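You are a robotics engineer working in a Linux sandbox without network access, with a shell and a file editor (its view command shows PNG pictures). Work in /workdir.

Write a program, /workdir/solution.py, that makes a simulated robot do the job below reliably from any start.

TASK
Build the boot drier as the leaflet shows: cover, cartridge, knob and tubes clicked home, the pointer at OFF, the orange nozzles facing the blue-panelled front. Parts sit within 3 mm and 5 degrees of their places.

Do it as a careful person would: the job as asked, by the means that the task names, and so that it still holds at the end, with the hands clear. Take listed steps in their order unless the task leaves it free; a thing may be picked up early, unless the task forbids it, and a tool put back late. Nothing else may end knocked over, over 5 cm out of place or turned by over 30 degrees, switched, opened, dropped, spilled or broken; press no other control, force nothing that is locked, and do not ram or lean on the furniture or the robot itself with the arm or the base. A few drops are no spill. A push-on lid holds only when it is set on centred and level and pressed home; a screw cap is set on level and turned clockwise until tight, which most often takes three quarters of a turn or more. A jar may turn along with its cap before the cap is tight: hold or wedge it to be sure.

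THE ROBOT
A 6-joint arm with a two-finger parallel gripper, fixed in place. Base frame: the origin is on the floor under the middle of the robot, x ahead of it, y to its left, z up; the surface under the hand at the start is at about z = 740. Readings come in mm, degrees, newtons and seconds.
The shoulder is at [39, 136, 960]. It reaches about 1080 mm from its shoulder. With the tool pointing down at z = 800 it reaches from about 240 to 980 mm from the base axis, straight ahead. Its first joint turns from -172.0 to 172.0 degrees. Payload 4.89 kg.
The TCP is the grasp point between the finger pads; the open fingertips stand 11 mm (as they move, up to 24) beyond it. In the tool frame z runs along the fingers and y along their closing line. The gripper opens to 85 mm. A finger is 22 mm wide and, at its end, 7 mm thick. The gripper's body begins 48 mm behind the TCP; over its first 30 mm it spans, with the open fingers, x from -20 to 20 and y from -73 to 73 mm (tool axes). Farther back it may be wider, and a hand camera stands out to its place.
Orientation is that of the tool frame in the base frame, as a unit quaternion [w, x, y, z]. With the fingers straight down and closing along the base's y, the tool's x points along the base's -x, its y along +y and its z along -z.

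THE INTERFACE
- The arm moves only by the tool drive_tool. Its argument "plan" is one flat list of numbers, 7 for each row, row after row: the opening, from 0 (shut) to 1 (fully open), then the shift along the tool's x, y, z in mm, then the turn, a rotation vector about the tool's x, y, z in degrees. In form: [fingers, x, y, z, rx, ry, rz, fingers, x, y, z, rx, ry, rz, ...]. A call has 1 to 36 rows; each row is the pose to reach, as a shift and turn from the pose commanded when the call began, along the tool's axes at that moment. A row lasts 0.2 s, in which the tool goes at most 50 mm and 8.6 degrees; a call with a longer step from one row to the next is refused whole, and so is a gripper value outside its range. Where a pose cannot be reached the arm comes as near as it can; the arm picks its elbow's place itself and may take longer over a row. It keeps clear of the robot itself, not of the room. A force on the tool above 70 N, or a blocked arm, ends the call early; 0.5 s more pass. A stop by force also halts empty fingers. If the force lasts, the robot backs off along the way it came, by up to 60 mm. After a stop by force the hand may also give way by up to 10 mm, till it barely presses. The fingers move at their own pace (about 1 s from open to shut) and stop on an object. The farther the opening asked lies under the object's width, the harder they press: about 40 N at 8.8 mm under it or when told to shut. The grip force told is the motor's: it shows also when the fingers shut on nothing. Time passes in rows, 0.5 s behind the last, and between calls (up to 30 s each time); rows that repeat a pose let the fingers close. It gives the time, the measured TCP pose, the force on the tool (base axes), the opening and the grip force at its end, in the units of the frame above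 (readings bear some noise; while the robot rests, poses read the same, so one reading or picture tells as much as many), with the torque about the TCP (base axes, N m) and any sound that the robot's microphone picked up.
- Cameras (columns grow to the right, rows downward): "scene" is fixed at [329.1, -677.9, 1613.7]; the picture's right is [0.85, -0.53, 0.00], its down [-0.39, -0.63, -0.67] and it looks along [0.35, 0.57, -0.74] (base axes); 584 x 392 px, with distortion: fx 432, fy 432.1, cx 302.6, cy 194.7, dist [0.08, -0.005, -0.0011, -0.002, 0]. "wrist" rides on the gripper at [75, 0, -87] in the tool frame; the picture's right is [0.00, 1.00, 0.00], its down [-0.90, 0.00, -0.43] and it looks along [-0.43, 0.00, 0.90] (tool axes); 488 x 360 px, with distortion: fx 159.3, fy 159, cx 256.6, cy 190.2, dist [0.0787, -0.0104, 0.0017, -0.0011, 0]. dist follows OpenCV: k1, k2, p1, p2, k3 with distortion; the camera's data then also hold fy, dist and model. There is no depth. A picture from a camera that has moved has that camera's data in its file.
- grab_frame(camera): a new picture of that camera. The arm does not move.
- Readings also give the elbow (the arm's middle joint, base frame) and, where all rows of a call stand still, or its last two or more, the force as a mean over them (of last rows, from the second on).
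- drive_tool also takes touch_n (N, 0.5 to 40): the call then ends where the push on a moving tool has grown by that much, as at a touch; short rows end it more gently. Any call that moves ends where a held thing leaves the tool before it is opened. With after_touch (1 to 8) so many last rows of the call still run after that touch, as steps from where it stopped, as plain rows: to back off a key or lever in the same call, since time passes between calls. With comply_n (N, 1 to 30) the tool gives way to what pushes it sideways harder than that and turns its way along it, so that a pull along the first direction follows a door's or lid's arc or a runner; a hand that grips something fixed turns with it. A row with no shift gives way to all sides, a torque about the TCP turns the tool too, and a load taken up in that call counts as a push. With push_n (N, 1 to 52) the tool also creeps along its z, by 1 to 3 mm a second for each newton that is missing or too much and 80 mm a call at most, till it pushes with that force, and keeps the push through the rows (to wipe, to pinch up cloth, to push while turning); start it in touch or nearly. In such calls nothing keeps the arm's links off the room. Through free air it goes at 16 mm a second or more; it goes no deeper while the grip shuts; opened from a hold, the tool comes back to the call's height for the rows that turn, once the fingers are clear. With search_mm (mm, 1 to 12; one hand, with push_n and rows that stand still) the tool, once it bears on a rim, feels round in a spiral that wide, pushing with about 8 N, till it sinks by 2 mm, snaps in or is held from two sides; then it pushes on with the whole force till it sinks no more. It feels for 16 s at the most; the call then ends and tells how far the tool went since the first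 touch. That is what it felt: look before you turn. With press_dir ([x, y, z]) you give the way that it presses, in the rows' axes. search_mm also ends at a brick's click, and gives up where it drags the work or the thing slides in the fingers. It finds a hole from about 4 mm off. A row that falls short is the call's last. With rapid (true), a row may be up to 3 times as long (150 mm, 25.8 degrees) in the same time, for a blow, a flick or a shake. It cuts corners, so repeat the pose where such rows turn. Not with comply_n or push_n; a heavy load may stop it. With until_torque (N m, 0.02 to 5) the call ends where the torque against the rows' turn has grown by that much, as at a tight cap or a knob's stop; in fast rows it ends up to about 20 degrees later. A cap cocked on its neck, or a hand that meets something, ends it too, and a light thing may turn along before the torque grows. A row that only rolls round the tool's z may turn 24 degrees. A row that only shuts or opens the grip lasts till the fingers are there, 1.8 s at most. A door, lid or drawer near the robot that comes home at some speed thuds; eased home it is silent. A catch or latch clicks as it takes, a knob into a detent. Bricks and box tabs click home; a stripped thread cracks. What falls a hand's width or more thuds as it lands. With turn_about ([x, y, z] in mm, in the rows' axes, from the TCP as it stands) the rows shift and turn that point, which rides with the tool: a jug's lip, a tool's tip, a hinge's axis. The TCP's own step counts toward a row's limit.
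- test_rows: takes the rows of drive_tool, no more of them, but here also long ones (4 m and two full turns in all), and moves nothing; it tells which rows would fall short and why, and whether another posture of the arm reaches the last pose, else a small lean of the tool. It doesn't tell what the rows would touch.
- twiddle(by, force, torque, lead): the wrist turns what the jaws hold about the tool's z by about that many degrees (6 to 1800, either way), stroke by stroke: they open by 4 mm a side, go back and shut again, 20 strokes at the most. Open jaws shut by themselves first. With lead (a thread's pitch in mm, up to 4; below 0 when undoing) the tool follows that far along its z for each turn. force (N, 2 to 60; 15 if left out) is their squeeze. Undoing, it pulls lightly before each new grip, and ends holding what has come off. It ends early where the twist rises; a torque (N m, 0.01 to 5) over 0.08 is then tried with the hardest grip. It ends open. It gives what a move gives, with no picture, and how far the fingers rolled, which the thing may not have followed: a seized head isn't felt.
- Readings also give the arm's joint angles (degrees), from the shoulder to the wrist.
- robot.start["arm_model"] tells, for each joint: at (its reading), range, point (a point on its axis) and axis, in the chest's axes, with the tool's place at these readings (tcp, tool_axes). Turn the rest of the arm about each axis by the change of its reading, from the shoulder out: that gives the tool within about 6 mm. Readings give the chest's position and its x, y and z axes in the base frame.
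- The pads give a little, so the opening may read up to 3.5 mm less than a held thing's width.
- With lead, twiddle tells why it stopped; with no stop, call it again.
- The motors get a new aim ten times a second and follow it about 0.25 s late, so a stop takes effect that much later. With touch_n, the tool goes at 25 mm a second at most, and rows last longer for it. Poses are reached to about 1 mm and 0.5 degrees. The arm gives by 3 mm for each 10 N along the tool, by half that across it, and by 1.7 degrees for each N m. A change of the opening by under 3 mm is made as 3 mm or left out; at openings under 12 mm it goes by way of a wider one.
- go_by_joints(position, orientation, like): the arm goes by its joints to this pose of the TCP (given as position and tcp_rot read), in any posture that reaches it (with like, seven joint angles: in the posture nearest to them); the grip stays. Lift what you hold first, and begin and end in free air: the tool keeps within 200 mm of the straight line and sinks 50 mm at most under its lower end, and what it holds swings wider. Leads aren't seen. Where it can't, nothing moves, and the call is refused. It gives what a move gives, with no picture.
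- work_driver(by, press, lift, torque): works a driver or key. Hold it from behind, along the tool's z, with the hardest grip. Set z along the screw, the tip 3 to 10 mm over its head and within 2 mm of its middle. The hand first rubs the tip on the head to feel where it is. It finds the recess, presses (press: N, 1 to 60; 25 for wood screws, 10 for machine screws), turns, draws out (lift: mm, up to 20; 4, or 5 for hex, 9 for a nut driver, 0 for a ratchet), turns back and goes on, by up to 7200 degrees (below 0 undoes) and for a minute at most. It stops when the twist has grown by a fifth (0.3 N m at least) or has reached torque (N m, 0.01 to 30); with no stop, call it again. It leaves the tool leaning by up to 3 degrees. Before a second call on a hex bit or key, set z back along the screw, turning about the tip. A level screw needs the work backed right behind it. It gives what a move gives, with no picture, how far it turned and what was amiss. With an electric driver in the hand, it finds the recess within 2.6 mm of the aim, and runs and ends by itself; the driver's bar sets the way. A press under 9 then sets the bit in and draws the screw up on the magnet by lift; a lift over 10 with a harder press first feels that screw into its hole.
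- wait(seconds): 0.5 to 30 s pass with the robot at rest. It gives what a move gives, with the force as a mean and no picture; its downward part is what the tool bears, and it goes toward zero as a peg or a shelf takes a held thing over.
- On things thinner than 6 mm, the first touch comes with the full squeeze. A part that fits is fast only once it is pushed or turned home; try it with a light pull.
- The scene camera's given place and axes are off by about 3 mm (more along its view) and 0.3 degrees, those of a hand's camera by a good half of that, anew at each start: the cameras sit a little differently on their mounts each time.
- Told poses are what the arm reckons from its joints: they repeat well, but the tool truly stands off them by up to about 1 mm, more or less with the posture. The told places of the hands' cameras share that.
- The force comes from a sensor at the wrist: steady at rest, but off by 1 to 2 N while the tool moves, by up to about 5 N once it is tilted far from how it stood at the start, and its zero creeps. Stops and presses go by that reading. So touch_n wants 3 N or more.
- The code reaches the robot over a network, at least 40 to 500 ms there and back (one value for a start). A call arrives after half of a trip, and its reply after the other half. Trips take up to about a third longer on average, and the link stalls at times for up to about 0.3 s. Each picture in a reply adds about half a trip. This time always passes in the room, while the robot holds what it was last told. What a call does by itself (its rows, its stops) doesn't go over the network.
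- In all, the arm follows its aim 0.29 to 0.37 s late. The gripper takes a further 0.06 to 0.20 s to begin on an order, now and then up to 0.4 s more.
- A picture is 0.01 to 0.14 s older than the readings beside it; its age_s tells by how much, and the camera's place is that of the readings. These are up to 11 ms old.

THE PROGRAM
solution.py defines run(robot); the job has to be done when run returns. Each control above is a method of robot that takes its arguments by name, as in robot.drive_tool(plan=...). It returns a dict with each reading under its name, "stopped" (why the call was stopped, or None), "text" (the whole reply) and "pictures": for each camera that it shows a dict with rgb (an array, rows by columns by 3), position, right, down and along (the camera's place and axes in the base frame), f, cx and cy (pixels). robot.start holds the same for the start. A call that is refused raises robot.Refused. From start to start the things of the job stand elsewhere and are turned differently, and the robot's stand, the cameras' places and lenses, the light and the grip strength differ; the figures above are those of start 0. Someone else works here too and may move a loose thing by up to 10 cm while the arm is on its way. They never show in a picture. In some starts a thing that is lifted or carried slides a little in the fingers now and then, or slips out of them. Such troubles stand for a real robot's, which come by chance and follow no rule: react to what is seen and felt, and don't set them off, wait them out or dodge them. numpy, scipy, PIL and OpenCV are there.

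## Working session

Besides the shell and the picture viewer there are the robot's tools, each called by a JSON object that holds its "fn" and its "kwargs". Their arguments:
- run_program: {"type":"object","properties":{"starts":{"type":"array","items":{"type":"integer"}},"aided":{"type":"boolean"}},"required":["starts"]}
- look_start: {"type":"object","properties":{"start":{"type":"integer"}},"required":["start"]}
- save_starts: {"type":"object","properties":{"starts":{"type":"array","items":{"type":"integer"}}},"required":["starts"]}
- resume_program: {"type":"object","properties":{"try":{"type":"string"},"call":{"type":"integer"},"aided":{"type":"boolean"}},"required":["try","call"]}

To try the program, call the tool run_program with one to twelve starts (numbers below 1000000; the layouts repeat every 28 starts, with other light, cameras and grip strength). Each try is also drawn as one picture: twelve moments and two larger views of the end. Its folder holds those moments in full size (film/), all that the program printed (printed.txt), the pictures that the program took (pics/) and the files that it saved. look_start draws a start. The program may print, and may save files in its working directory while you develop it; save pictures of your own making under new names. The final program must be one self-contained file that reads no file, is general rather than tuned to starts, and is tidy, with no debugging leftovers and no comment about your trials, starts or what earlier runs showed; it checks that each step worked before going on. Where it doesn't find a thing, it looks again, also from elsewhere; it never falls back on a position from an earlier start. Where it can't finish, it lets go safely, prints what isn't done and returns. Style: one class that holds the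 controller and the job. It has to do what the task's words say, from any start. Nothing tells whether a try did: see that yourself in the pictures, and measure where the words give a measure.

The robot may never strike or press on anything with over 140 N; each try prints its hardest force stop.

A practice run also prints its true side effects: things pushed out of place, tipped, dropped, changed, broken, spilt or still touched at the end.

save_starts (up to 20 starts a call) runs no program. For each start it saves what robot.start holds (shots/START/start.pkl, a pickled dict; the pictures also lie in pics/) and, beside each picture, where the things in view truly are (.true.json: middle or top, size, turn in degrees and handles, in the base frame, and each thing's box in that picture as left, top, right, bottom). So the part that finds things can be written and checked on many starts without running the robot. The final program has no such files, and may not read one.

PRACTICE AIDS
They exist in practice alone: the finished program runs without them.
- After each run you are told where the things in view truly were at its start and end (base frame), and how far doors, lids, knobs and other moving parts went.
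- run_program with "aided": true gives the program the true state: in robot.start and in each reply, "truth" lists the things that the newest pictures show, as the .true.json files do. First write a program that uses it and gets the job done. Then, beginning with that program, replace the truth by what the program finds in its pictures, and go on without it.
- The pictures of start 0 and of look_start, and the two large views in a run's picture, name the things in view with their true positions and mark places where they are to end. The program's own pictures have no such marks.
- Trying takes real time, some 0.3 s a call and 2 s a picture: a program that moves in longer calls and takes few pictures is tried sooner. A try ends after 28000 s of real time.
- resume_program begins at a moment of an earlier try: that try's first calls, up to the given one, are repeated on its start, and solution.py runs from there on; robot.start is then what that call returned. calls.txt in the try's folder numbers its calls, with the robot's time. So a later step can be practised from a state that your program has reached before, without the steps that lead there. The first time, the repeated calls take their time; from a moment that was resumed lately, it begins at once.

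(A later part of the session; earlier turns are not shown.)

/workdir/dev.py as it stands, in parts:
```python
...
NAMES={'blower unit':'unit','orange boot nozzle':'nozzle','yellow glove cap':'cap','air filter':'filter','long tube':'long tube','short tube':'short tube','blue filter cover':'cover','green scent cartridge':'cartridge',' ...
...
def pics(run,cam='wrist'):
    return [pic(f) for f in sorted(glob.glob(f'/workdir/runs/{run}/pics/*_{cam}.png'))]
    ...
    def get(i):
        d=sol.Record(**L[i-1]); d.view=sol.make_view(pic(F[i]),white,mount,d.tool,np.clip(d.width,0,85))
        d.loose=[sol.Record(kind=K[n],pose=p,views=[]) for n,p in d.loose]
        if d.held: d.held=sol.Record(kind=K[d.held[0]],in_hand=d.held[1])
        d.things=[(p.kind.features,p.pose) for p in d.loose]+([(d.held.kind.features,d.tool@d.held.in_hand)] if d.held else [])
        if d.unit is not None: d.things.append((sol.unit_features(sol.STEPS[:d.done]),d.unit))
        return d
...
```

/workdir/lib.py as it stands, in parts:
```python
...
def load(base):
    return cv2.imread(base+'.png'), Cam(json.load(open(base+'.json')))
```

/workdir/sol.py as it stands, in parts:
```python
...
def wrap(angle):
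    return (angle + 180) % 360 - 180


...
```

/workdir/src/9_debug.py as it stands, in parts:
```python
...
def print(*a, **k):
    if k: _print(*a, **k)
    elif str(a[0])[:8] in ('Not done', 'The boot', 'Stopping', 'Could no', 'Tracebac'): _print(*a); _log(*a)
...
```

```bash
cd /workdir; python - <<'E'
# final accuracy of knob / nozzle twist, from the truth at the last pictures
import glob,pickle,numpy as np
from sol import *
from dev import NAMES
K=[];N=[]
for f in sorted(glob.glob('runs/0[123][0167]_*/pics.pkl')):
    if f[5:8] not in ('016','027','030','031'): continue
    L=pickle.load(open(f,'rb'))
    T=L[-1]['truth']; 
    if not T: continue
    T=sum((l['truth'] for l in L[-2:]),[])
    u=[t for t in T if NAMES.get(t['name'])=='unit']
    if not u: continue
    for t in L[-1]['truth']:
        n=NAMES.get(t['name'])
        if n=='knob' and t['centre'][2]>810: K.append(wrap(t['yaw']-u[-1]['yaw']))
        if n=='nozzle' and t['centre'][2]>970: N.append(wrap(t['yaw']-u[-1]['yaw']))
print('knob',np.sort(K).round(1)); print('nozzle',np.sort(N).round(1))
E
```

```text
knob [-2. -2. -2. -2. -2. -1. -1. -1. -1. -1. -1. -1. -1. -1. -1. -1. -1. -1.
  0.  0.  0.  0.  0.  0.  0.  0.  0.  0.  0.  0.  0.  0.  0.  0.  0.  1.
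  1.  1.  1.  1.  1.  2.  2.  2.  2.  2.  3.]
nozzle [-2. -2. -2. -2. -2. -1. -1. -1. -1. -1. -1. -1. -1. -1. -1. -1. -1. -1.
 -1. -1. -1. -1.  0.  0.  0.  0.  0.  0.  0.  0.  0.  0.  0.  0.  0.  0.
  0.  0.  0.  0.  0.  0.  0.  0.  0.  0.  0.  0.  0.  0.  0.  0.  0.  0.
  0.  0.  0.  0.  0.  0.  0.  0.  0.  0.  0.  0.  0.  0.  0.  0.  1.  1.
  1.  1.  1.  1.  1.  1.  1.  1.  1.  1.  1.  1.  1.  1.  1.  1.  2.  2.
  2.  2.]
```

```bash
cd /workdir; ls; wc -l src/*; cat build.sh; cat src/9_debug.py
```

```text
base.py
build.sh
dev.py
dims.py
e1.py
e2.py
edit.py
lg.sh
lib.py
mkresume.py
mont.py
pics
runs
shots
sol.py
solution.py
src
start0
t1.py
t10.py
t11.py
t12.py
t13.py
t14.py
t15.py
t16.py
t17.py
t18.py
t19.py
t2.py
t20.py
t21.py
t22.py
t23.py
t24.py
t25.py
t26.py
t27.py
t28.py
t3.py
t30.py
t31.py
t32.py
t33.py
t34.py
t35.py
t36.py
t37.py
t38.py
t39.py
t4.py
t40.py
t41.py
t42.py
t43.py
t44.py
t45.py
t46.py
t47.py
t48.py
t49.py
t5.py
t50.py
t51.py
t52.py
t53.py
t54.py
t55.py
t56.py
t6.py
t7.py
t8.py
t9.py
tmp
tr.sh
  261 src/1_shapes.py
  571 src/2_vision.py
   84 src/3_arm.py
  784 src/4_job.py
  132 src/9_debug.py
 1832 total
#!/bin/bash
# ./build.sh [final]  -> solution.py (with the debug layer unless final) and sol.py (never with it)
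cd /workdir && cat src/[0-8]_*.py > sol.py && if [ "$1" = final ]; then cp sol.py solution.py; else cat sol.py src/9_debug.py > solution.py; fi


# ================================================================ DEBUG (not in the final build)
import pickle as _pickle, time as _time, traceback as _tb
_NAMES = {'blower unit': 'unit', 'orange boot nozzle': 'nozzle', 'yellow glove cap': 'cap', 'air filter': 'filter', 'long tube': 'long tube', 'short tube': 'short tube', 'blue filter cover': 'cover', 'green scent cartridge': 'cartridge', 'timer knob': 'knob'}
DROPS, DROP_P = 0, {None: 0.25, 'filter': 0.3, 'long tube': 0.15, 'knob': 0.2}
UNTIL = 12
RESUME = None
SEED = 2
_S = Record(log=None, now=0.0, pics=[], truth=None, fits=[], calls=0, me=None)
def _r(a, n=1): return np.round(np.asarray(a, float), n).tolist()
def _log(*a):
    if _S.log is None: _S.log = open('log.txt', 'w')
    print(f'{_S.now:6.1f} c{_S.calls}', *a, file=_S.log, flush=True)
def _err(name, pose, middle):
    if not _S.truth: return ''
    c = carry(pose, middle); T = [t for t in _S.truth if _NAMES.get(t['name']) == name]
    if not T: return '(no truth)'
    t = min(T, key=lambda t: np.linalg.norm(c - t['centre']))
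    return f"err {_r(c - t['centre'])} yaw {wrap(heading(pose[:, 0]) - t['yaw']):.1f} tilt {angle_between(pose[:3, 2], Z):.1f}/{t['tilt']}"
_print = print
def print(*a, **k):
    if k: _print(*a, **k)
    elif str(a[0])[:8] in ('Not done', 'The boot', 'Stopping', 'Could no', 'Tracebac'): _print(*a); _log(*a)
_fit0, _fit_part0 = fit, fit_part
def fit(*a, **k):
    f = _fit0(*a, **k); _S.fits.append(round(f.score, 2)); return f
def fit_part(*a, **k):
    n = len(_S.fits); f = _fit_part0(*a, **k); del _S.fits[n:]; _S.fits.append(round(f.score, 2)); return f
class _Debug(BootDrier):
    def take(s, reply):
        _S.now = reply['time']; _S.calls += reply is not s.robot.start
        if reply.get('truth'): _S.truth = reply['truth']
        if reply.get('heard'): _log('   heard', reply['heard'])
        if reply.get('stopped') and 'as much as was asked' not in reply['stopped']: _log('   stopped', reply['stopped'][:90])
        return super().take(reply)
    def look(s):
        v = super().look(); v.index = len(_S.pics) + 1
        _S.pics.append(dict(tool=s.tool, width=s.width, white=s.white, mount=s.mount, unit=s.unit, done=len(s.done), seated=bool(s.seated), truth=_S.truth, time=_S.now,
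                            held=s.held and (s.held.kind.name, s.held.in_hand), loose=[(p.kind.name, p.pose) for p in s.loose], fixtures=s.fixtures))
        return v
    def survey(s):
        if RESUME:
            import base64; D = _pickle.loads(base64.b64decode(RESUME)); K = {st.kind.name: st.kind for st in STEPS}
            s.done, s.todo = STEPS[:D['done']], STEPS[D.pop('done'):]
            s.loose = [loose_part(K[n], p, [], f) for n, p, f in D.pop('loose')]; vars(s).update(D); return
        super().survey()
        _log('survey mount', _r(s.mount[:3, 3]), _r(rotation_of(s.mount), 2), 'table', _r(s.table), 'unit', _r(s.unit[:2, 3]), round(heading(s.unit[:, 0])), 'fixtures', len(s.fixtures), 'spots', len(s.spots))
    def take_stock(s, views, *a):
        old = list(s.loose); super().take_stock(views, *a)
        _log(f'stock p{len(_S.pics)}', [(p.kind.name, _r(carry(p.pose, p.kind.middle), 0), round(angle_between(p.pose[:3, 2], Z)), _err(p.kind.name, p.pose, p.kind.middle) if old else '') for p in s.loose if not any(p is o for o in old)])
    def choose_grip(s, part, step):
        t = _time.process_time(); plan = super().choose_grip(part, step)
        if not plan: return None
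        g, w, target = plan; T = part.pose @ g
        _log(f'plan {part.kind.name} tcp {_r(g[:3, 3])} w{w} lean {angle_between(T[:3, 2], -Z):.0f} effort {s.effort(T[None], w, part)[0]:.0f} joints {_r(np.degrees(joints_for(T)[0]), 0)}', 'direct' if target is step else 'STOPOVER', f'{_time.process_time() - t:.1f}s')
        return g, w, target
    def inspect(s, part, view):
        _S.fits.clear(); old = carry(part.pose, part.kind.middle)
        try: super().inspect(part, view)
        finally: _log(f'  inspect p{view.index}', part.kind.name, _r(_S.fits, 2), 'moved', _r(carry(part.pose, part.kind.middle) - old), _err(part.kind.name, part.pose, part.kind.middle))
    def study(s, part):
        _S.fits.clear(); old = carry(part.pose, part.kind.middle)
        try: super().study(part)
        finally: _log(f'  study p{len(_S.pics)}', part.kind.name, 'best', max(_S.fits or [0]), 'moved', _r(carry(part.pose, part.kind.middle) - old), _err(part.kind.name, part.pose, part.kind.middle))
    def trace_filter(s, step, centre):
        old = list(s.loose); super().trace_filter(step, centre)
        _log(f'trace p{len(_S.pics)} from', _r(centre, 0), [(_r(carry(p.pose, p.kind.middle), 0), _err(p.kind.name, p.pose, p.kind.middle)) for p in s.loose if not any(p is o for o in old)])
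    def drag_clear(s, part):
        _log('  DRAG from', _r(carry(part.pose, part.kind.middle), 0)); super().drag_clear(part); _log('  DRAG end', _r(s.tool[:3, 3], 0))
    def set_fingers(s, o):
        super().set_fingers(o)
        if o == 0: _log('  closed', s.width)
    def give_up_target(s):
        _log('  GIVE UP'); super().give_up_target()
    def track_held(s, view):
        _S.fits.clear(); p = s.held; old = p.in_hand; super().track_held(view); d = p.in_hand @ inverse(old)
        _log(f'  held p{view.index}', _r([_S.fits[0], max(_S.fits[1:3]), max(_S.fits[3:6]), max(_S.fits[6:])], 2), 'w', s.width, 'change', _r(d[:3, 3]), _r(rotation_of(d)), _err(p.kind.name, s.tool @ p.in_hand, p.kind.middle))
    def track_unit(s, view):
        _S.fits.clear(); old = s.unit
        try: super().track_unit(view)
        finally: _log(f'  unit p{view.index}', _r(_S.fits[:1], 2), 'moved', _r((s.unit - old)[:3, 3]), _r(wrap(heading(s.unit[:, 0]) - heading(old[:, 0])), 2), _err('unit', s.unit, Z * 43))
    def _off(s):
        if not s.held: return f'z {s.tool[2, 3]:.1f}'
        o = s.misfit(s.tool @ s.held.in_hand, s.held.target); return f'aside {o.aside:.1f} above {o.above:.1f} tilt {o.tilt:.1f} twist {o.twist:.1f} lean {angle_between(s.tool[:3, 2], -Z):.0f}'
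    def lower(s, d):
        a = s._off(); super().lower(d); _log('  lower', a, '->', s._off(), _r(s.force))
    def push(s, f, **k):
        super().push(f, **k); _log('  push', f, list(k), s._off(), _r(s.force), 'w', s.width)
    def check_seat(s, step):
        _S.fits.clear(); part = s.seated
        try: super().check_seat(step)
        finally:
            o = s.misfit(part.pose, step)
            _log(f'  seat p{len(_S.pics)}', _r(_S.fits[1:], 2), ' '.join(f'{k} {v:.1f}' for k, v in vars(o).items()), 'CLICKED' if s.clicked else '', _err(part.kind.name, part.pose, part.kind.middle))
    def review(s):
        _S.fits.clear(); super().review(); _log('REVIEW', _r(_S.fits, 2), [t.kind.name for t in s.todo])
    def carry_out(s, step):
        _log('STEP', len(s.done), step.kind.name, s.attempt)
        if len(s.done) >= UNTIL or UNTIL < 12 and s.attempt > 7: raise KeyboardInterrupt
        try: return super().carry_out(step)
        except Exception as e:
            _log('TROUBLE', e); raise
class _Robot:
    def __init__(s, r): s.r = r
    def __getattr__(s, k): return getattr(s.r, k)
    def drive_tool(s, plan, **k):
        me = _S.me
        if not me.held or me.seated: _S.fuse = None
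        elif _S.fuse is None:
            _S.fuse = int(_S.rng.integers(10, 45)) if _S.drops < DROPS and _S.rng.random() < DROP_P.get(me.held.kind.name, DROP_P[None]) else -1
        if _S.fuse is not None and _S.fuse >= 0 and not k:
            P = np.array(plan).reshape(-1, 7)
            if _S.fuse < len(P):
                P = P[:_S.fuse + 3]; P[_S.fuse:, 0] = min(1, (me.held.width + 10) / OPEN); _S.fuse = -1; _S.drops += 1
                s.r.drive_tool(plan=P.ravel().tolist()); _S.calls += 1
                o = dict(s.r.drive_tool(plan=[0.] * 14)); o['stopped'] = 'the held thing left the tool'
                _log('INJECTED drop', me.held.kind.name, _r(o['position'], 0)); return o
            _S.fuse -= len(P)
        return s.r.drive_tool(plan=plan, **k)
    def grab_frame(s, **k):
        o = s.r.grab_frame(**k); _S.calls += 1
        if o.get('truth'): _S.truth = o['truth']
        return o
def run(robot):
    me = _S.me = _Debug(_Robot(robot)); _S.fuse = None; _S.drops = 0
    _S.rng = np.random.default_rng(0 if RESUME else SEED + int(robot.start['pictures']['scene']['rgb'].astype(np.int64).sum()))
    try: me.run()
    except KeyboardInterrupt: pass
    except Exception: _log(_tb.format_exc()); _print(_tb.format_exc()[-600:])
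    _log('END', len(me.done))
    _pickle.dump(_S.pics, open('pics.pkl', 'wb'))
```

```bash
cd /workdir; cat src/1_shapes.py
```

```text
"""Builds the boot drier: filter, cover, cartridge, knob, long tubes, nozzles, short tubes, caps.

Everything is found in the hand camera's pictures by fitting the parts' known shapes to them.
Lengths are in mm, angles in degrees, poses are 4 x 4 matrices in the robot's base frame.
"""
from types import SimpleNamespace as Record

import cv2
import numpy as np
from scipy import ndimage
from scipy.spatial import cKDTree
from scipy.spatial.transform import Rotation

X, Y, Z = np.eye(3)


# ---------------------------------------------------------------- poses and solids

def shift(*offset):
    pose = np.eye(4)
    pose[:3, 3] = np.hstack(offset)
    return pose


def turn(vector):
    pose = np.eye(4)
    pose[:3, :3] = cv2.Rodrigues(np.radians(np.asarray(vector, float)))[0]
    return pose


def inverse(pose):
    return np.linalg.inv(pose)


def carry(pose, points):
    return np.asarray(points) @ pose[:3, :3].T + pose[:3, 3]


def rotation_of(pose):
    return Rotation.from_matrix(pose[..., :3, :3]).as_rotvec(degrees=True)


def angle_between(a, b):
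    return np.degrees(np.arccos(np.clip(np.dot(a, b) / np.linalg.norm(a) / np.linalg.norm(b), -1, 1)))


def heading(vector):
    return np.degrees(np.arctan2(vector[1], vector[0]))


def wrap(angle):
    return (angle + 180) % 360 - 180


def ring(radius, z, x=0.0, y=0.0):
    a = np.arange(40) * np.pi / 20
    return np.c_[x + radius * np.cos(a), y + radius * np.sin(a), np.full(len(a), z)]


def oblong(length, width, z, x=0.0, y=0.0):
    return np.array([[x + i * length / 2, y + j * width / 2, z] for i in (-1, 1) for j in (-1, 1)])


def drum(radius, z0, z1, x=0.0, y=0.0):
    return Record(pose=shift(x, y, (z0 + z1) / 2), half=np.array([radius, (z1 - z0) / 2]))


def block(length, width, z0, z1, x=0.0, y=0.0):
    return Record(pose=shift(x, y, (z0 + z1) / 2), half=np.array([length, width, z1 - z0]) / 2)


def placed(solids, pose):
    return [Record(pose=pose @ s.pose, half=s.half) for s in solids]


def distance_to(solids, points):
    """Signed distance from each point to the nearest of the solids."""
    points = np.asarray(points, float)
    flat = points.reshape(-1, 3)
    nearest = np.full(len(flat), 1e3)
    for solid in solids:
        q = (flat - solid.pose[:3, 3]) @ solid.pose[:3, :3]
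        if len(solid.half) == 2:
            q = np.c_[np.hypot(q[:, 0], q[:, 1]), q[:, 2]]
        q = (np.abs(q) - solid.half).T
        nearest = np.minimum(nearest, np.sqrt((np.maximum(q, 0) ** 2).sum(0)) + np.minimum(q.max(0), 0))
    return nearest.reshape(points.shape[:-1])


# ---------------------------------------------------------------- the hand

OPEN = 85.0
PLAY = 16.0


def fingertip(opening):
    """How far the fingertips stand beyond the TCP."""
    return min(57.15 * np.sqrt(1 - ((opening / 2 - 5) / 57.15) ** 2) - 31.9, 24.2)


def hand_outline(opening):
    """Convex pieces that cover what the hand's camera sees of the hand."""
    y, z = opening / 2, fingertip(opening)
    pad = [(y, z), (y + 8, z), (y, z - 40), (y + 15, z - 40), (y + 14, z - 18)]
    follower = [(y, z - 37), (y + 15, z - 36), (y + 27, z - 42), (y + 40, z - 75), (y, z - 55)]
    link = [(y - 1, z - 46), (y + 14, z - 42), (y + 42, z - 72), (y + 42, -95), (5, -95), (5, -80)]
    pieces = [np.array([(x, side * b, c) for b, c in profile for x in (-half, half)], float)
              for profile, half in ((pad, 11.5), (follower, 14), (link, 20)) for side in (-1, 1)]
    return pieces + [np.vstack([oblong(60, 76, -58), oblong(78, 80, -95)])]


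def hand_balls(opening):
    """Balls (x, y, z, radius) that fill the hand and wrist; the finger pads come first."""
    y, z = min(opening, OPEN) / 2, fingertip(min(opening, OPEN))
    balls = [(x, side * (y + 3.5), z - depth, 3.5)
             for depth in (3.5, 12, 22, 32) for x in (-8, 0, 8) for side in (-1, 1)]
    for side in (-1, 1):
        for x in (-7, 7):
            balls += [(x, side * (y + 7.5), z - 22, 6), (x, side * (y + 9), z - 34, 7),
                      (x, side * (y + 20), z - 49, 10), (x, side * (y + 26), z - 66, 10)]
        for x in (-12, 12):
            balls += [(x, side * (12.7 + k * (y - 5)), -81 + k * (z + 32), 8) for k in (0.3, 0.65, 1)]
        balls += [(0, side * (y / 2 + 32), -76, 21), (0, side * 24, -86, 24)]
    balls += [(0, 0, depth, 40) for depth in (-100, -135, -165, -200)] + [(0, 0, -74, 24)]
    balls += [(0, 0, -245, 52), (0, 0, -280, 48), (-44, 0, -95, 17), (-44, 0, -120, 17),
              (55, 0, -122, 14), (82, -12, -102, 22), (82, 12, -102, 22)]
    return np.array(balls, float)


PAD_BALLS = 24


# ---------------------------------------------------------------- the kit

ALL_ROUND = range(0, 360, 15)


def outline(pieces, colour):
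    """The edge of a thing of this colour that is made of these convex pieces."""
    return Record(hulls=[np.vstack(p) for p in pieces], window=False, colour=colour, sign=0, facing=None, sunk=-1.0)


def mark(hulls, sign, facing=Z):
    """The edge of a dark (sign 1) or bright (sign -1) patch that faces one way, seen through all of the hulls."""
    return Record(hulls=hulls, window=True, colour=None, sign=sign, facing=facing, sunk=-1.0)


def grips(centres, width, reaches, spins=(0,), flat=np.eye(4), worth=0.0):
    """Grips that close along y through the centres and come from any side round that line."""
    leans = [0, 10, 20, 30, 38, 45, 52, 60, 75, 90, 105, 120, 135, 150, 165]
    return [Record(pose=shift(centre) @ flat @ turn(Z * spin) @ turn(Y * (180 + lean))
                   @ shift(0, 0, reach - fingertip(width)),
                   width=width, cost=worth + 1.5 * i + 0.5 * (reaches[0] - reach))
            for i, centre in enumerate(centres) for reach in reaches for spin in spins
            for lean in leans + [180] + [-a for a in leans[1:]]]


def tips_down(opening):
    """Tool poses in which the fingertips bear on the origin from above."""
    return np.array([turn(Z * spin) @ turn(Y * (180 + lean)) @ shift(10 * np.sign(lean), 0, -fingertip(opening))
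                     for spin in ALL_ROUND for lean in (0, 10, -10, 20, -20, 30, -30)])


def shape(name, colour, pieces, solids, holds, rests, spins, marks=(), clicks=False, press_width=0.0, top=None,
          flip=None):
    points = np.vstack([np.vstack(p) for p in pieces])
    low, high = points.min(0), points.max(0)
    grid = np.mgrid[[slice(a - 15, b + 15, 3) for a, b in zip(low, high)]].reshape(3, -1).T
    grid = np.random.default_rng(0).permutation(grid)
    depth = distance_to(solids, grid)
    core = grid[(depth < -3) & (depth > -9)][:70]
    usable = [g for g in holds if distance_to(solids, carry(g.pose, hand_balls(g.width)[PAD_BALLS:, :3])).min() > 4
              and distance_to(solids, carry(g.pose, hand_balls(g.width + PLAY)[:PAD_BALLS, :3])).min() > 6]
    if flip is None:
        flip = shift(0, 0, high[2]) @ turn(Y * 180)
    return Record(name=name, colour=colour, points=points, solids=solids, height=high[2], core=core, flip=flip,
                  middle=(low + high) / 2, shell=grid[(depth > 7) & (depth < 14)][:110], grips=usable,
                  features=[outline(pieces, colour), *marks], rests=[turn(r) for r in rests],
                  symmetries=np.array([turn(Z * a) for a in np.arange(spins) * 360 / spins]),
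                  clicks=clicks, presses=shift(0, 0, top or high[2]) @ tips_down(press_width), press_width=press_width)


ROUND_RESTS = ([0, 0, 0], [0, 90, 0], [0, 180, 0])
BOX_RESTS = ([0, 0, 0], [0, 180, 0], [0, 90, 0], [90, 0, 0])


def tube_shape(name, length):
    neck = length - 18
    pieces = [[ring(18.9, 0), ring(18.9, neck)], [ring(15.7, neck), ring(15.7, length - 1.2), ring(14.5, length)]]
    return shape(name, "dark", pieces,
                 [drum(19, 0, neck), drum(16, neck, length)],
                 grips([Z * (neck - 11), Z * (length / 2 - 10), Z * 12], 38, (11,)), ROUND_RESTS, 24,
                 [mark([ring(13.1, length)], 1), mark([ring(13.1, 0)], 1, -Z)], clicks=True, press_width=22.0)


def nozzle_shape():
    stations = [(20.2, 0, 0, 0), (20.2, 0, 31, 5), (20, -6.5, 45, 30), (17.7, -19, 56.2, 54), (12.8, -51.7, 67.7, 74)]
    rings = [carry(shift(0, y, z) @ turn(X * a), ring(r, 0)) for r, y, z, a in stations]
    solids = []
    for (r0, y0, z0, _), (r1, y1, z1, _) in zip(stations, stations[1:]):
        pose = shift(0, y0, z0) @ turn(X * np.degrees(np.arctan2(y0 - y1, z1 - z0)))
        solids += placed([drum((r0 + r1) / 2, -4 * (z0 > 0), np.hypot(y1 - y0, z1 - z0))], pose)
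    mouth = shift(0, *stations[-1][1:3]) @ turn(X * stations[-1][3])
    holds = (grips([Z * 32, Z * 20], 41, (10,), (90, 270)) + grips([Z * 9], 41, (9,), (0, 180), worth=4.0)
             + grips([(0, -35, 61.8)], 37, (9,), (0, 90, 180, 270), turn(X * 70), worth=12.0))
    openings = [mark([carry(mouth, ring(10.8, 0))], 1, mouth[:3, 2]), mark([ring(16.3, 0)], 1, -Z)]
    chord = mouth[:3, 3] / np.linalg.norm(mouth[:3, 3])
    return shape("nozzle", "orange", list(zip(rings, rings[1:])), solids, holds, ([0, 0, 0], [0, 90, 0], [0, -90, 0]),
                 1, openings, top=70.0, flip=shift(mouth[:3, 3]) @ turn(180 * np.cross(X, chord)))


def box_grips(length, width, height, level, reaches):
    ends = [[0, 0, level], [0, 0, height / 2]] + [[s * (length / 2 - 14), 0, height / 2] for s in (-1, 1)]
    holds = grips(ends, width, reaches, (0, 180))
    holds += grips([[0, s * (width / 2 - 14), height / 2] for s in (-1, 1)], height, reaches[:1], (0, 180),
                   turn(X * 90), worth=4.0)
    if length < OPEN - 10:
        holds += grips(ends[:2], length, reaches, (90, 270), worth=3.0)
    return holds


FILTER = shape("filter", "white", [[oblong(71.6, 43.6, 0), oblong(71.2, 43.2, 22)]], [block(72, 44, 0, 22)],
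               box_grips(72, 44, 22, 14, (8, 4)), BOX_RESTS, 2,
               [mark([oblong(71, 43, 22)], 0), mark([oblong(71, 43, 0)], 0, -Z)])
COVER = shape("cover", "blue", [[oblong(86, 58, 0), oblong(86, 58, 28)]], [block(86, 58, 0, 28)],
              box_grips(86, 58, 28, 18, (10,)), BOX_RESTS, 2,
              [mark([oblong(3.5, 38, 28, x)], 1) for x in (-30, 0, 30)], clicks=True)
CARTRIDGE = shape("cartridge", "green", [[ring(14, 0), ring(14, 34)], [ring(16, 34), ring(16, 44), ring(14, 46)]],
                  [drum(14, 0, 34), drum(16, 34, 46)],
                  grips([Z * 40], 32, (16, 8)) + grips([Z * 14], 28, (10, 6), worth=5.0),
                  ([0, 0, 0], [0, 87, 0], [0, 180, 0]), 24, clicks=True)
KNOB = shape("knob", "dark", [[ring(17.8, 0), ring(17.8, 18.8)]], [drum(18, 0, 20)],
             grips([Z * 11], 36, (7, 2), ALL_ROUND), ROUND_RESTS, 1,
             [mark([oblong(3.3, 15.5, 21.1, 0, 9.75)], -1)], clicks=True, top=20.0)
CAP = shape("cap", "yellow", [[ring(20.4, 0), ring(20.4, 39.6), ring(18.2, 47), ring(13.5, 53), ring(9, 55)]],
            [drum(20.5, 0, 44), drum(15, 44, 55)], grips([Z * 29, Z * 12], 41, (11,)), ROUND_RESTS, 24)
LONG_TUBE = tube_shape("long tube", 148)
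SHORT_TUBE = tube_shape("short tube", 88)
NOZZLE = nozzle_shape()

# The blower unit's frame: the origin lies on the table under its middle, y points to its back.
DECK = 66.0
BOARD = 8.0
TABLE_DEPTH = 800.0
TRAY, SCENT_SOCKET, SHAFT = (0, 45), (-36, -45), (36, -45)
REAR_SOCKETS = ((-105, 52), (105, 52))
FRONT_SOCKETS = ((-112, -50), (112, -50))
UNIT_SOLIDS = ([block(300, 186, 0, DECK), block(80, 52, DECK, 80, *TRAY), drum(18.5, DECK, 80, *SCENT_SOCKET),
                drum(3, DECK, 79, *SHAFT)] + [drum(24.5, DECK, 86, *s) for s in REAR_SOCKETS + FRONT_SOCKETS])
DECK_EDGE = mark([oblong(297.5, 181.5, DECK)], 0)
OPENINGS = {s: mark([ring(19.1, DECK, *s), ring(19.3, 84.7, *s)], 1) for s in REAR_SOCKETS + FRONT_SOCKETS}
OPENINGS[TRAY] = mark([oblong(72.8, 44.8, DECK, *TRAY), oblong(73, 45, 78.7, *TRAY)], 1)
OPENINGS[SCENT_SOCKET] = mark([ring(14.2, 78.8, *SCENT_SOCKET)], 1)

# The leaflet's steps: the part, where it goes, the height of its foot there, how deep it is plugged in,
# and how far it is left to slide down by itself because its seat has no room for the fingers.
STEPS = [Record(kind=kind, pose=shift(*place, level), depth=depth, slide=slide) for kind, places, level, depth, slide in (
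    (FILTER, [TRAY], DECK, 14, 9), (COVER, [TRAY], DECK, 14, 0), (CARTRIDGE, [SCENT_SOCKET], DECK, 14, 0),
    (KNOB, [SHAFT], DECK, 14, 0), (LONG_TUBE, REAR_SOCKETS, DECK, 20, 0), (NOZZLE, REAR_SOCKETS, DECK + 130, 18, 0),
    (SHORT_TUBE, FRONT_SOCKETS, DECK, 20, 0), (CAP, FRONT_SOCKETS, DECK + 70, 18, 0)) for place in places]
FIRST_TALL_STEP = STEPS[4]
```

```bash
cd /workdir; sed -n 1,300p src/2_vision.py
```

```text
# ---------------------------------------------------------------- pictures

# Hues as (log red/green, log blue/green), with the table's top as neutral.
HUES = {"orange": (0.54, -0.83), "yellow": (0.10, -1.03), "blue": (-0.32, 0.47), "green": (-0.64, -0.43)}


def ramp(value, low, high):
    return np.clip((value - low) / (high - low), 0, 1)


def neutral_colour(images):
    """The colour of the table's top: the commonest bright and pale one."""
    pixels = np.vstack([image[:len(image) // 2].reshape(-1, 3) for image in images]) + 1e-3
    pale = pixels[np.ptp(pixels, axis=1) < 0.25 * pixels.max(1)]
    pale = pale[pale[:, 1] >= np.percentile(pale[:, 1], 40)]
    warmth = pale[:, 1] / pale[:, 2]
    return np.median(pale[warmth >= np.percentile(warmth, 35)], axis=0)


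def make_view(picture, white, mount=np.eye(4), tool=None, opening=OPEN):
    """A picture without distortion, with its camera's pose and a mask of what the hand leaves free."""
    u, _, vt = np.linalg.svd(np.array([picture["right"], picture["down"], picture["along"]], float).T)
    told = shift(picture["position"])
    told[:3, :3] = u @ vt
    given = np.array([[picture["f"], 0, picture["cx"]], [0, picture.get("fy", picture["f"]), picture["cy"]],
                      [0, 0, 1]], float)
    rows, columns = picture["rgb"].shape[:2]
    size = (int(columns * 1.15), int(rows * 1.15))
    lens = np.array([[1.25 * picture["f"], 0, 1.15 * picture["cx"]], [0, 1.25 * picture["f"], 1.15 * picture["cy"]],
                     [0, 0, 1]], float)
    mx, my = cv2.initUndistortRectifyMap(given, np.array(picture.get("dist", np.zeros(5)), float), None, lens,
                                         size, cv2.CV_32FC1)
    rgb = cv2.remap(picture["rgb"].astype(np.float32), mx, my, cv2.INTER_CUBIC, borderMode=cv2.BORDER_REPLICATE)
    free = ((mx > 1) & (my > 1) & (mx < columns - 2) & (my < rows - 2)).astype(np.uint8)
    view = Record(raw=np.maximum(rgb, 0) + 2, white=white, told=told, pose=told @ mount, lens=lens, maps={})
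    if tool is not None:
        for piece in hand_outline(opening):
            corners = project(view, carry(tool, piece), 6.0)
            cv2.fillConvexPoly(free, cv2.convexHull(np.round(corners).astype(np.int32)), 0)
    view.free = cv2.erode(free, np.ones((5, 5), np.uint8)).astype(np.float32)
    return view


def project(view, points, nearest=1.0):
    q = (np.asarray(points) - view.pose[:3, 3]) @ view.pose[:3, :3]
    return q[..., :2] / np.maximum(q[..., 2:], nearest) * view.lens[0, 0] + view.lens[:2, 2]


def sample(image, pixels):
    pixels = np.asarray(pixels, np.float32)
    table = pixels[None] if pixels.ndim == 2 else pixels
    values = cv2.remap(image, table[..., 0], table[..., 1], cv2.INTER_LINEAR)
    return values[0] if pixels.ndim == 2 else values


def picture_map(view, name):
    """The balanced picture ("rgb"), or how much each pixel looks like a named colour, from 0 to 1."""
    if name not in view.maps:
        if name == "rgb":
            value = view.raw / view.white
        else:
            r, g, b = cv2.split(np.log(cv2.GaussianBlur(picture_map(view, "rgb"), (0, 0), 0.8)))
            red, blue = r - g, b - g
            if name in HUES:
                hue = np.array(HUES[name]) / np.dot(HUES[name], HUES[name])
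                along, across = red * hue[0] + blue * hue[1], red * hue[1] - blue * hue[0]
                least = 0.55 if name == "orange" else 0.35
                value = ramp(along, least, least + 0.2) * ramp(np.abs(across) / np.maximum(along, 0.1), 0.38, 0.22)
            elif name == "dark":
                bluish = 0.2 * ramp(blue - red, 0.14, 0.26) - 0.45 * ramp(blue - red, 0.1, -0.02)
                value = ramp(g - bluish, -0.42, -0.67) * ramp(np.hypot(red + 0.07, blue - 0.1), 0.33, 0.2)
            elif name == "wood":
                value = ramp(red - blue, 0.12, 0.2) * ramp(red, 0.02, 0.06) * ramp(blue, -0.05, -0.1) * ramp(blue, -0.7, -0.5)
            elif name == "edge":
                slopes = sum(cv2.Sobel(image, -1, k, 1 - k) ** 2 for image in (r, g, b) for k in (0, 1))
                value = cv2.GaussianBlur(ramp(np.log(slopes + 1e-6), -5, 0), (0, 0), 1.5)
            elif name == "pale":
                value = ramp(g, -0.65, -0.4) * ramp(np.hypot(red, blue - 0.03), 0.22, 0.12)
            else:
                value = (ramp(cv2.GaussianBlur(blue, (0, 0), 1.2), 0.01, 0.03) * ramp(g, -0.5, -0.12)
                         * ramp(np.hypot(red, blue - 0.05), 0.14, 0.08))
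        view.maps[name] = value.astype(np.float32)
    return view.maps[name]


def colour_share(views, colour, points):
    """The share of the points that show a colour, of those that the views take in."""
    free, like = (np.hstack([sample(image(view), project(view, points)) for view in views])
                  for image in (lambda view: view.free, lambda view: picture_map(view, colour)))
    return free @ like / max(free.sum(), 1)


def level_to_picture(view, corner, step, z):
    """The homography from a grid on a level plane to a view's pixels."""
    grid = np.array([[step, 0, corner[0]], [0, step, corner[1]], [0, 0, z], [0, 0, 1]])
    return view.lens @ inverse(view.pose)[:3] @ grid


def votes(views, colour, corner, step, cells, z):
    """For each cell of a level grid, the share of the views that show this colour there."""
    total, count = np.zeros((2, cells, cells), np.float32)
    flags = cv2.INTER_LINEAR | cv2.WARP_INVERSE_MAP
    index = np.arange(cells, dtype=np.float32)
    for view in views:
        h = level_to_picture(view, corner, step, z)
        ahead = h[2, 0] * index + h[2, 1] * index[:, None] + h[2, 2] > 20
        free = cv2.warpPerspective(view.free, h, (cells, cells), flags=flags) * ahead
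        total += free * cv2.warpPerspective(picture_map(view, colour), h, (cells, cells), flags=flags)
        count += free
    return total / np.maximum(count, min(2, len(views)) * 0.75)


def search(views, template, poses, centre, radius, step, count):
    """Slides a template of (colour, points, weight) over the table in each pose; gives its best places."""
    margin = int(max(np.linalg.norm(points, axis=1).max() for _, points, _ in template) / step) + 2
    span = 2 * int(radius / step) + 1
    corner = np.asarray(centre[:2]) - (span // 2 + margin) * step
    planes = {}
    best, which = np.full((span, span), -9, np.float32), np.zeros((span, span), int)
    for k, pose in enumerate(poses):
        score = np.zeros((span, span), np.float32)
        for colour, points, weight in template:
            points = carry(pose, points)
            for (i, j), z in zip(np.round(points[:, :2] / step).astype(int) + margin, 6 * np.round(points[:, 2] / 6)):
                if (colour, z) not in planes:
                    planes[colour, z] = votes(views, colour, corner, step, span + 2 * margin, z)
                score += weight / len(points) * planes[colour, z][j:j + span, i:i + span]
        which[score > best] = k
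        best = np.maximum(best, score)
    found = []
    for _ in range(count):
        j, i = np.unravel_index(best.argmax(), best.shape)
        found.append((best[j, i], shift(corner + (np.array([i, j]) + margin) * step, 0) @ poses[which[j, i]]))
        cv2.circle(best, (int(i), int(j)), int(28 / step), -9, -1)
    return found


# ---------------------------------------------------------------- fitting shapes to pictures

def contour(view, feature, pose):
    """Points along a feature's edge (in its own frame) and the edge's outward normals in the picture."""
    eye = carry(inverse(pose), view.pose[:3, 3])
    nothing = np.zeros((0, 3)), np.zeros((0, 2))
    if feature.facing is not None and angle_between(eye - feature.hulls[0].mean(0), feature.facing) > 72:
        return nothing
    polygons = []
    for hull in feature.hulls:
        world = carry(pose, hull)
        if ((world - view.pose[:3, 3]) @ view.pose[:3, 2]).min() < 20:
            return nothing
        pixels = project(view, world)
        order = cv2.convexHull(pixels.astype(np.float32), returnPoints=False)[:, 0]
        sides = np.roll(pixels[order], -1, 0) - pixels[order]
        lengths = np.linalg.norm(sides, axis=1) + 1e-9
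        polygons.append((hull[order], pixels[order], sides, lengths, sides[:, ::-1] * [1, -1] / lengths[:, None]))
    points, normals = [], []
    for k, (corners, pixels, sides, lengths, outward) in enumerate(polygons):
        ends = np.r_[0, np.cumsum(lengths)]
        along = np.arange(0.5, ends[-1], max(2.5, ends[-1] / 120))
        i = np.searchsorted(ends, along, "right") - 1
        part = ((along - ends[i]) / lengths[i])[:, None]
        here = pixels[i] + part * sides[i]
        spots = corners[i] + part * (np.roll(corners, -1, 0)[i] - corners[i])
        keep = spots[:, 2] > feature.sunk
        for m, (_, others, _, _, beyond) in enumerate(polygons):
            if m != k:
                outside = (here @ beyond.T - (others * beyond).sum(1)).max(1)
                keep &= outside < -0.7 if feature.window else outside > (0.05 if m < k else -0.05)
        points.append(spots[keep])
        normals.append(outward[i][keep])
    return np.vstack(points), np.vstack(normals)


def hidden(view, points, solids):
    """Which points lie behind the solids, seen from the view."""
    rays = view.pose[:3, 3] - points
    rays /= np.linalg.norm(rays, axis=1)[:, None]
    middle = points.mean(0) + np.arange(0, 260, 20)[:, None] * rays.mean(0)
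    spread = np.linalg.norm(points - points.mean(0), axis=1).max() + 15
    near = [s for s in solids if distance_to([s], middle).min() < spread]
    return distance_to(near, points[:, None] + rays[:, None] * np.arange(8, 260, 12)[:, None]).min(1) < -1


def find_edges(view, feature, pose, reach, blockers):
    """Looks across a feature's expected edge, up to reach steps each way, for the edge in the picture.

    A step is a pixel or, close to the camera, as many pixels as cover 0.7 mm.
    """
    points, normals = contour(view, feature, pose)
    if len(points):
        pixels = project(view, carry(pose, points))
        depth = (carry(pose, points) - view.pose[:3, 3]) @ view.pose[:3, 2]
        normals = normals * np.maximum(0.7 * view.lens[0, 0] / depth, 1)[:, None]
        keep = np.minimum(sample(view.free, pixels + normals), sample(view.free, pixels - normals)) > 0.99
        if keep.any():
            keep &= ~hidden(view, carry(pose, points), blockers)
        points, normals, pixels = points[keep], normals[keep], pixels[keep]
    if len(points) < 4:
        return None
    offsets = np.arange(-reach - 2.5, reach + 2.6, 0.5)
    lines = pixels[:, None] + normals[:, None] * offsets[:, None]
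    sideways = (normals[:, ::-1] * [1, -1])[:, None]
    colours = sum(sample(picture_map(view, "rgb"), lines + k * sideways) for k in (-1.2, 0, 1.2)) / 3
    blur = max(0.9 * (reach - 2), 0.01)
    colours = ndimage.gaussian_filter1d(colours, blur, axis=1, mode="nearest")
    slope = (colours[:, 6:-2] - colours[:, 2:-6]) * (0.5 + 0.15 * blur)
    strength = slope.mean(2) * feature.sign if feature.sign else np.sqrt((slope ** 2).mean(2))
    merit = strength * np.exp(-0.5 * (offsets[4:-4] / (reach + 0.5)) ** 2) * (sample(view.free, lines)[:, 4:-4] > 0.99)
    inside = outside = np.ones(len(points))
    if feature.colour == "white":
        inside = sample(picture_map(view, "pale"), lines)[:, :5].max(1)
    elif feature.colour:
        like = sample(picture_map(view, feature.colour), lines)
        inside, outside = like[:, :5].max(1), 1 - like[:, -5]
        merit = merit * (0.1 + like[:, :-8]) * (1.25 - like[:, 8:])
    peaks = (strength[:, 1:-1] >= strength[:, :-2]) & (strength[:, 1:-1] > strength[:, 2:])
    rows, k = np.arange(len(points)), (merit[:, 1:-1] * peaks).argmax(1) + 1
    before, top, after = strength[rows, k - 1], strength[rows, k], strength[rows, k + 1]
    offset = offsets[4:-4][k] + 0.25 * np.clip((before - after) / np.minimum(before - 2 * top + after, -1e-9), -1, 1)
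    weight = ramp(top, 0.008, 0.03) * peaks[rows, k - 1] * (merit[rows, k] > 0)
    return Record(view=view, feature=feature, points=points, across=normals / (normals ** 2).sum(1)[:, None],
                  offset=offset, weight=weight, inside=inside, outside=outside, found=pixels + normals * offset[:, None])


def fit(views, features, pose, pivot, slack, axes=np.eye(4), reaches=(6, 4, 3, 2, 1.5), blockers=(), mount=None):
    """Moves a pose until its features lie on the pictures' edges.

    slack tells how freely it may shift along and turn about the given axes. Blur makes outlines and
    patches look a little larger or smaller than they are, so that is fitted too; with mount, so is the
    camera's pose on the hand. The score runs from 0 (nothing fits) to 1.
    """
    about = shift(carry(pose, pivot) - axes[:3, 3]) @ axes
    local = inverse(about) @ pose
    slack = np.r_[slack, [2, 2, 3, 0.25, 0.25, 0.25] if mount is not None else [], 0.35, 0.35]
    x = np.zeros(len(slack))

    def state(values):
        if mount is not None:
            for view in views:
                view.pose = view.told @ shift(values[6:9]) @ turn(values[9:12])
        return about @ shift(values[:3]) @ turn(values[3:6]) @ local

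    def swell(values, window):
        return np.where(window, values[-2], values[-1] - 0.35)

    def misses(values):
        now = state(values)
        return np.hstack([((project(e.view, carry(now, e.points)) - e.found) * e.across).sum(1)
                          + swell(values, e.feature.window) for e in edges])

    for reach in (*reaches, None):
        now = state(x)
        edges = [find_edges(v, f, now, reach or 2.0, blockers) for v in views for f in features]
        edges = [e for e in edges if e]
        if not edges:
            return Record(pose=pose, score=0.0, marks=0.0, count=0, mount=mount)
        weight = np.hstack([e.weight for e in edges])
        if reach is None:
            break
        miss = misses(x)
        slopes = np.array([(misses(x + d) - miss) / 0.01 for d in 0.01 * np.eye(len(x))]).T
        change = np.zeros(len(x))
        for _ in range(4):
            w = 0.3 * weight / (1 + ((miss + slopes @ change) / (0.3 * reach)) ** 2) / (0.15 + 0.2 * reach) ** 2
            change = -np.linalg.solve(slopes.T @ (slopes * w[:, None]) + np.diag(slack ** -2.0),
                                      slopes.T @ (w * miss) + x / slack ** 2)
        x = x + change
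    offset, inside, outside = (np.hstack([getattr(e, name) for e in edges]) for name in ("offset", "inside", "outside"))
    marked = np.hstack([[e.feature.window] * len(e.weight) for e in edges])
    support = weight * np.exp(-0.5 * ((offset - np.clip(swell(x, marked), -1, 0.6)) / 0.8) ** 2)
    return Record(pose=now, count=len(weight), marks=support[marked].mean() - 0.4 if marked.any() else 0.0,
                  score=support.mean() * np.sqrt(inside.mean() * outside.mean()) * ramp(len(weight), 5, 25),
                  mount=shift(x[6:9]) @ turn(x[9:12]) if mount is not None else None)


def point_knob(views, pose):
    """The knob's pose, turned so that its pointer lies on the brightest spoke of its top."""
    angles = np.arange(0, 360, 3)
    spokes = np.array([carry(pose @ turn(Z * a), [(0, r, 21) for r in (6, 9, 12, 15)]) for a in angles])
    brightness = np.zeros(len(angles))
    for view in views:
        pixels = project(view, spokes)
        seen = sample(view.free, pixels) * sample(picture_map(view, "rgb"), pixels).mean(2)
        brightness += np.median(seen, axis=1) / np.linalg.norm(view.pose[:3, 3] - pose[:3, 3]) ** 2
    return pose @ turn(Z * angles[brightness.argmax()])


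def face_pleats(views, pose):
    """The filter's pose, turned over if close views show its pleats below or its plain side above."""
    xs, ripples = np.arange(-28, 28, 0.5), []
    waves = np.hanning(len(xs)) * np.exp(2j * np.pi * xs / np.arange(4.2, 5.1, 0.1)[:, None]) * 4 / len(xs)
    for face in (pose, pose @ FILTER.flip):
        points = carry(face, [[(x, y, FILTER.height) for x in xs] for y in range(-13, 14, 2)])
        for view in views:
            pixels = project(view, points)
            if (angle_between(view.pose[:3, 3] - points[0, 0], face[:3, 2]) < 68 and sample(view.free, pixels).mean() > 0.9
                    and np.linalg.norm(pixels[0, -1] - pixels[0, 0]) > 42):
                profile = np.log(sample(picture_map(view, "rgb"), pixels).mean(2)).mean(0)
                ripples.append((np.abs(waves @ (profile - ndimage.gaussian_filter1d(profile, 6))).max(), face))
```

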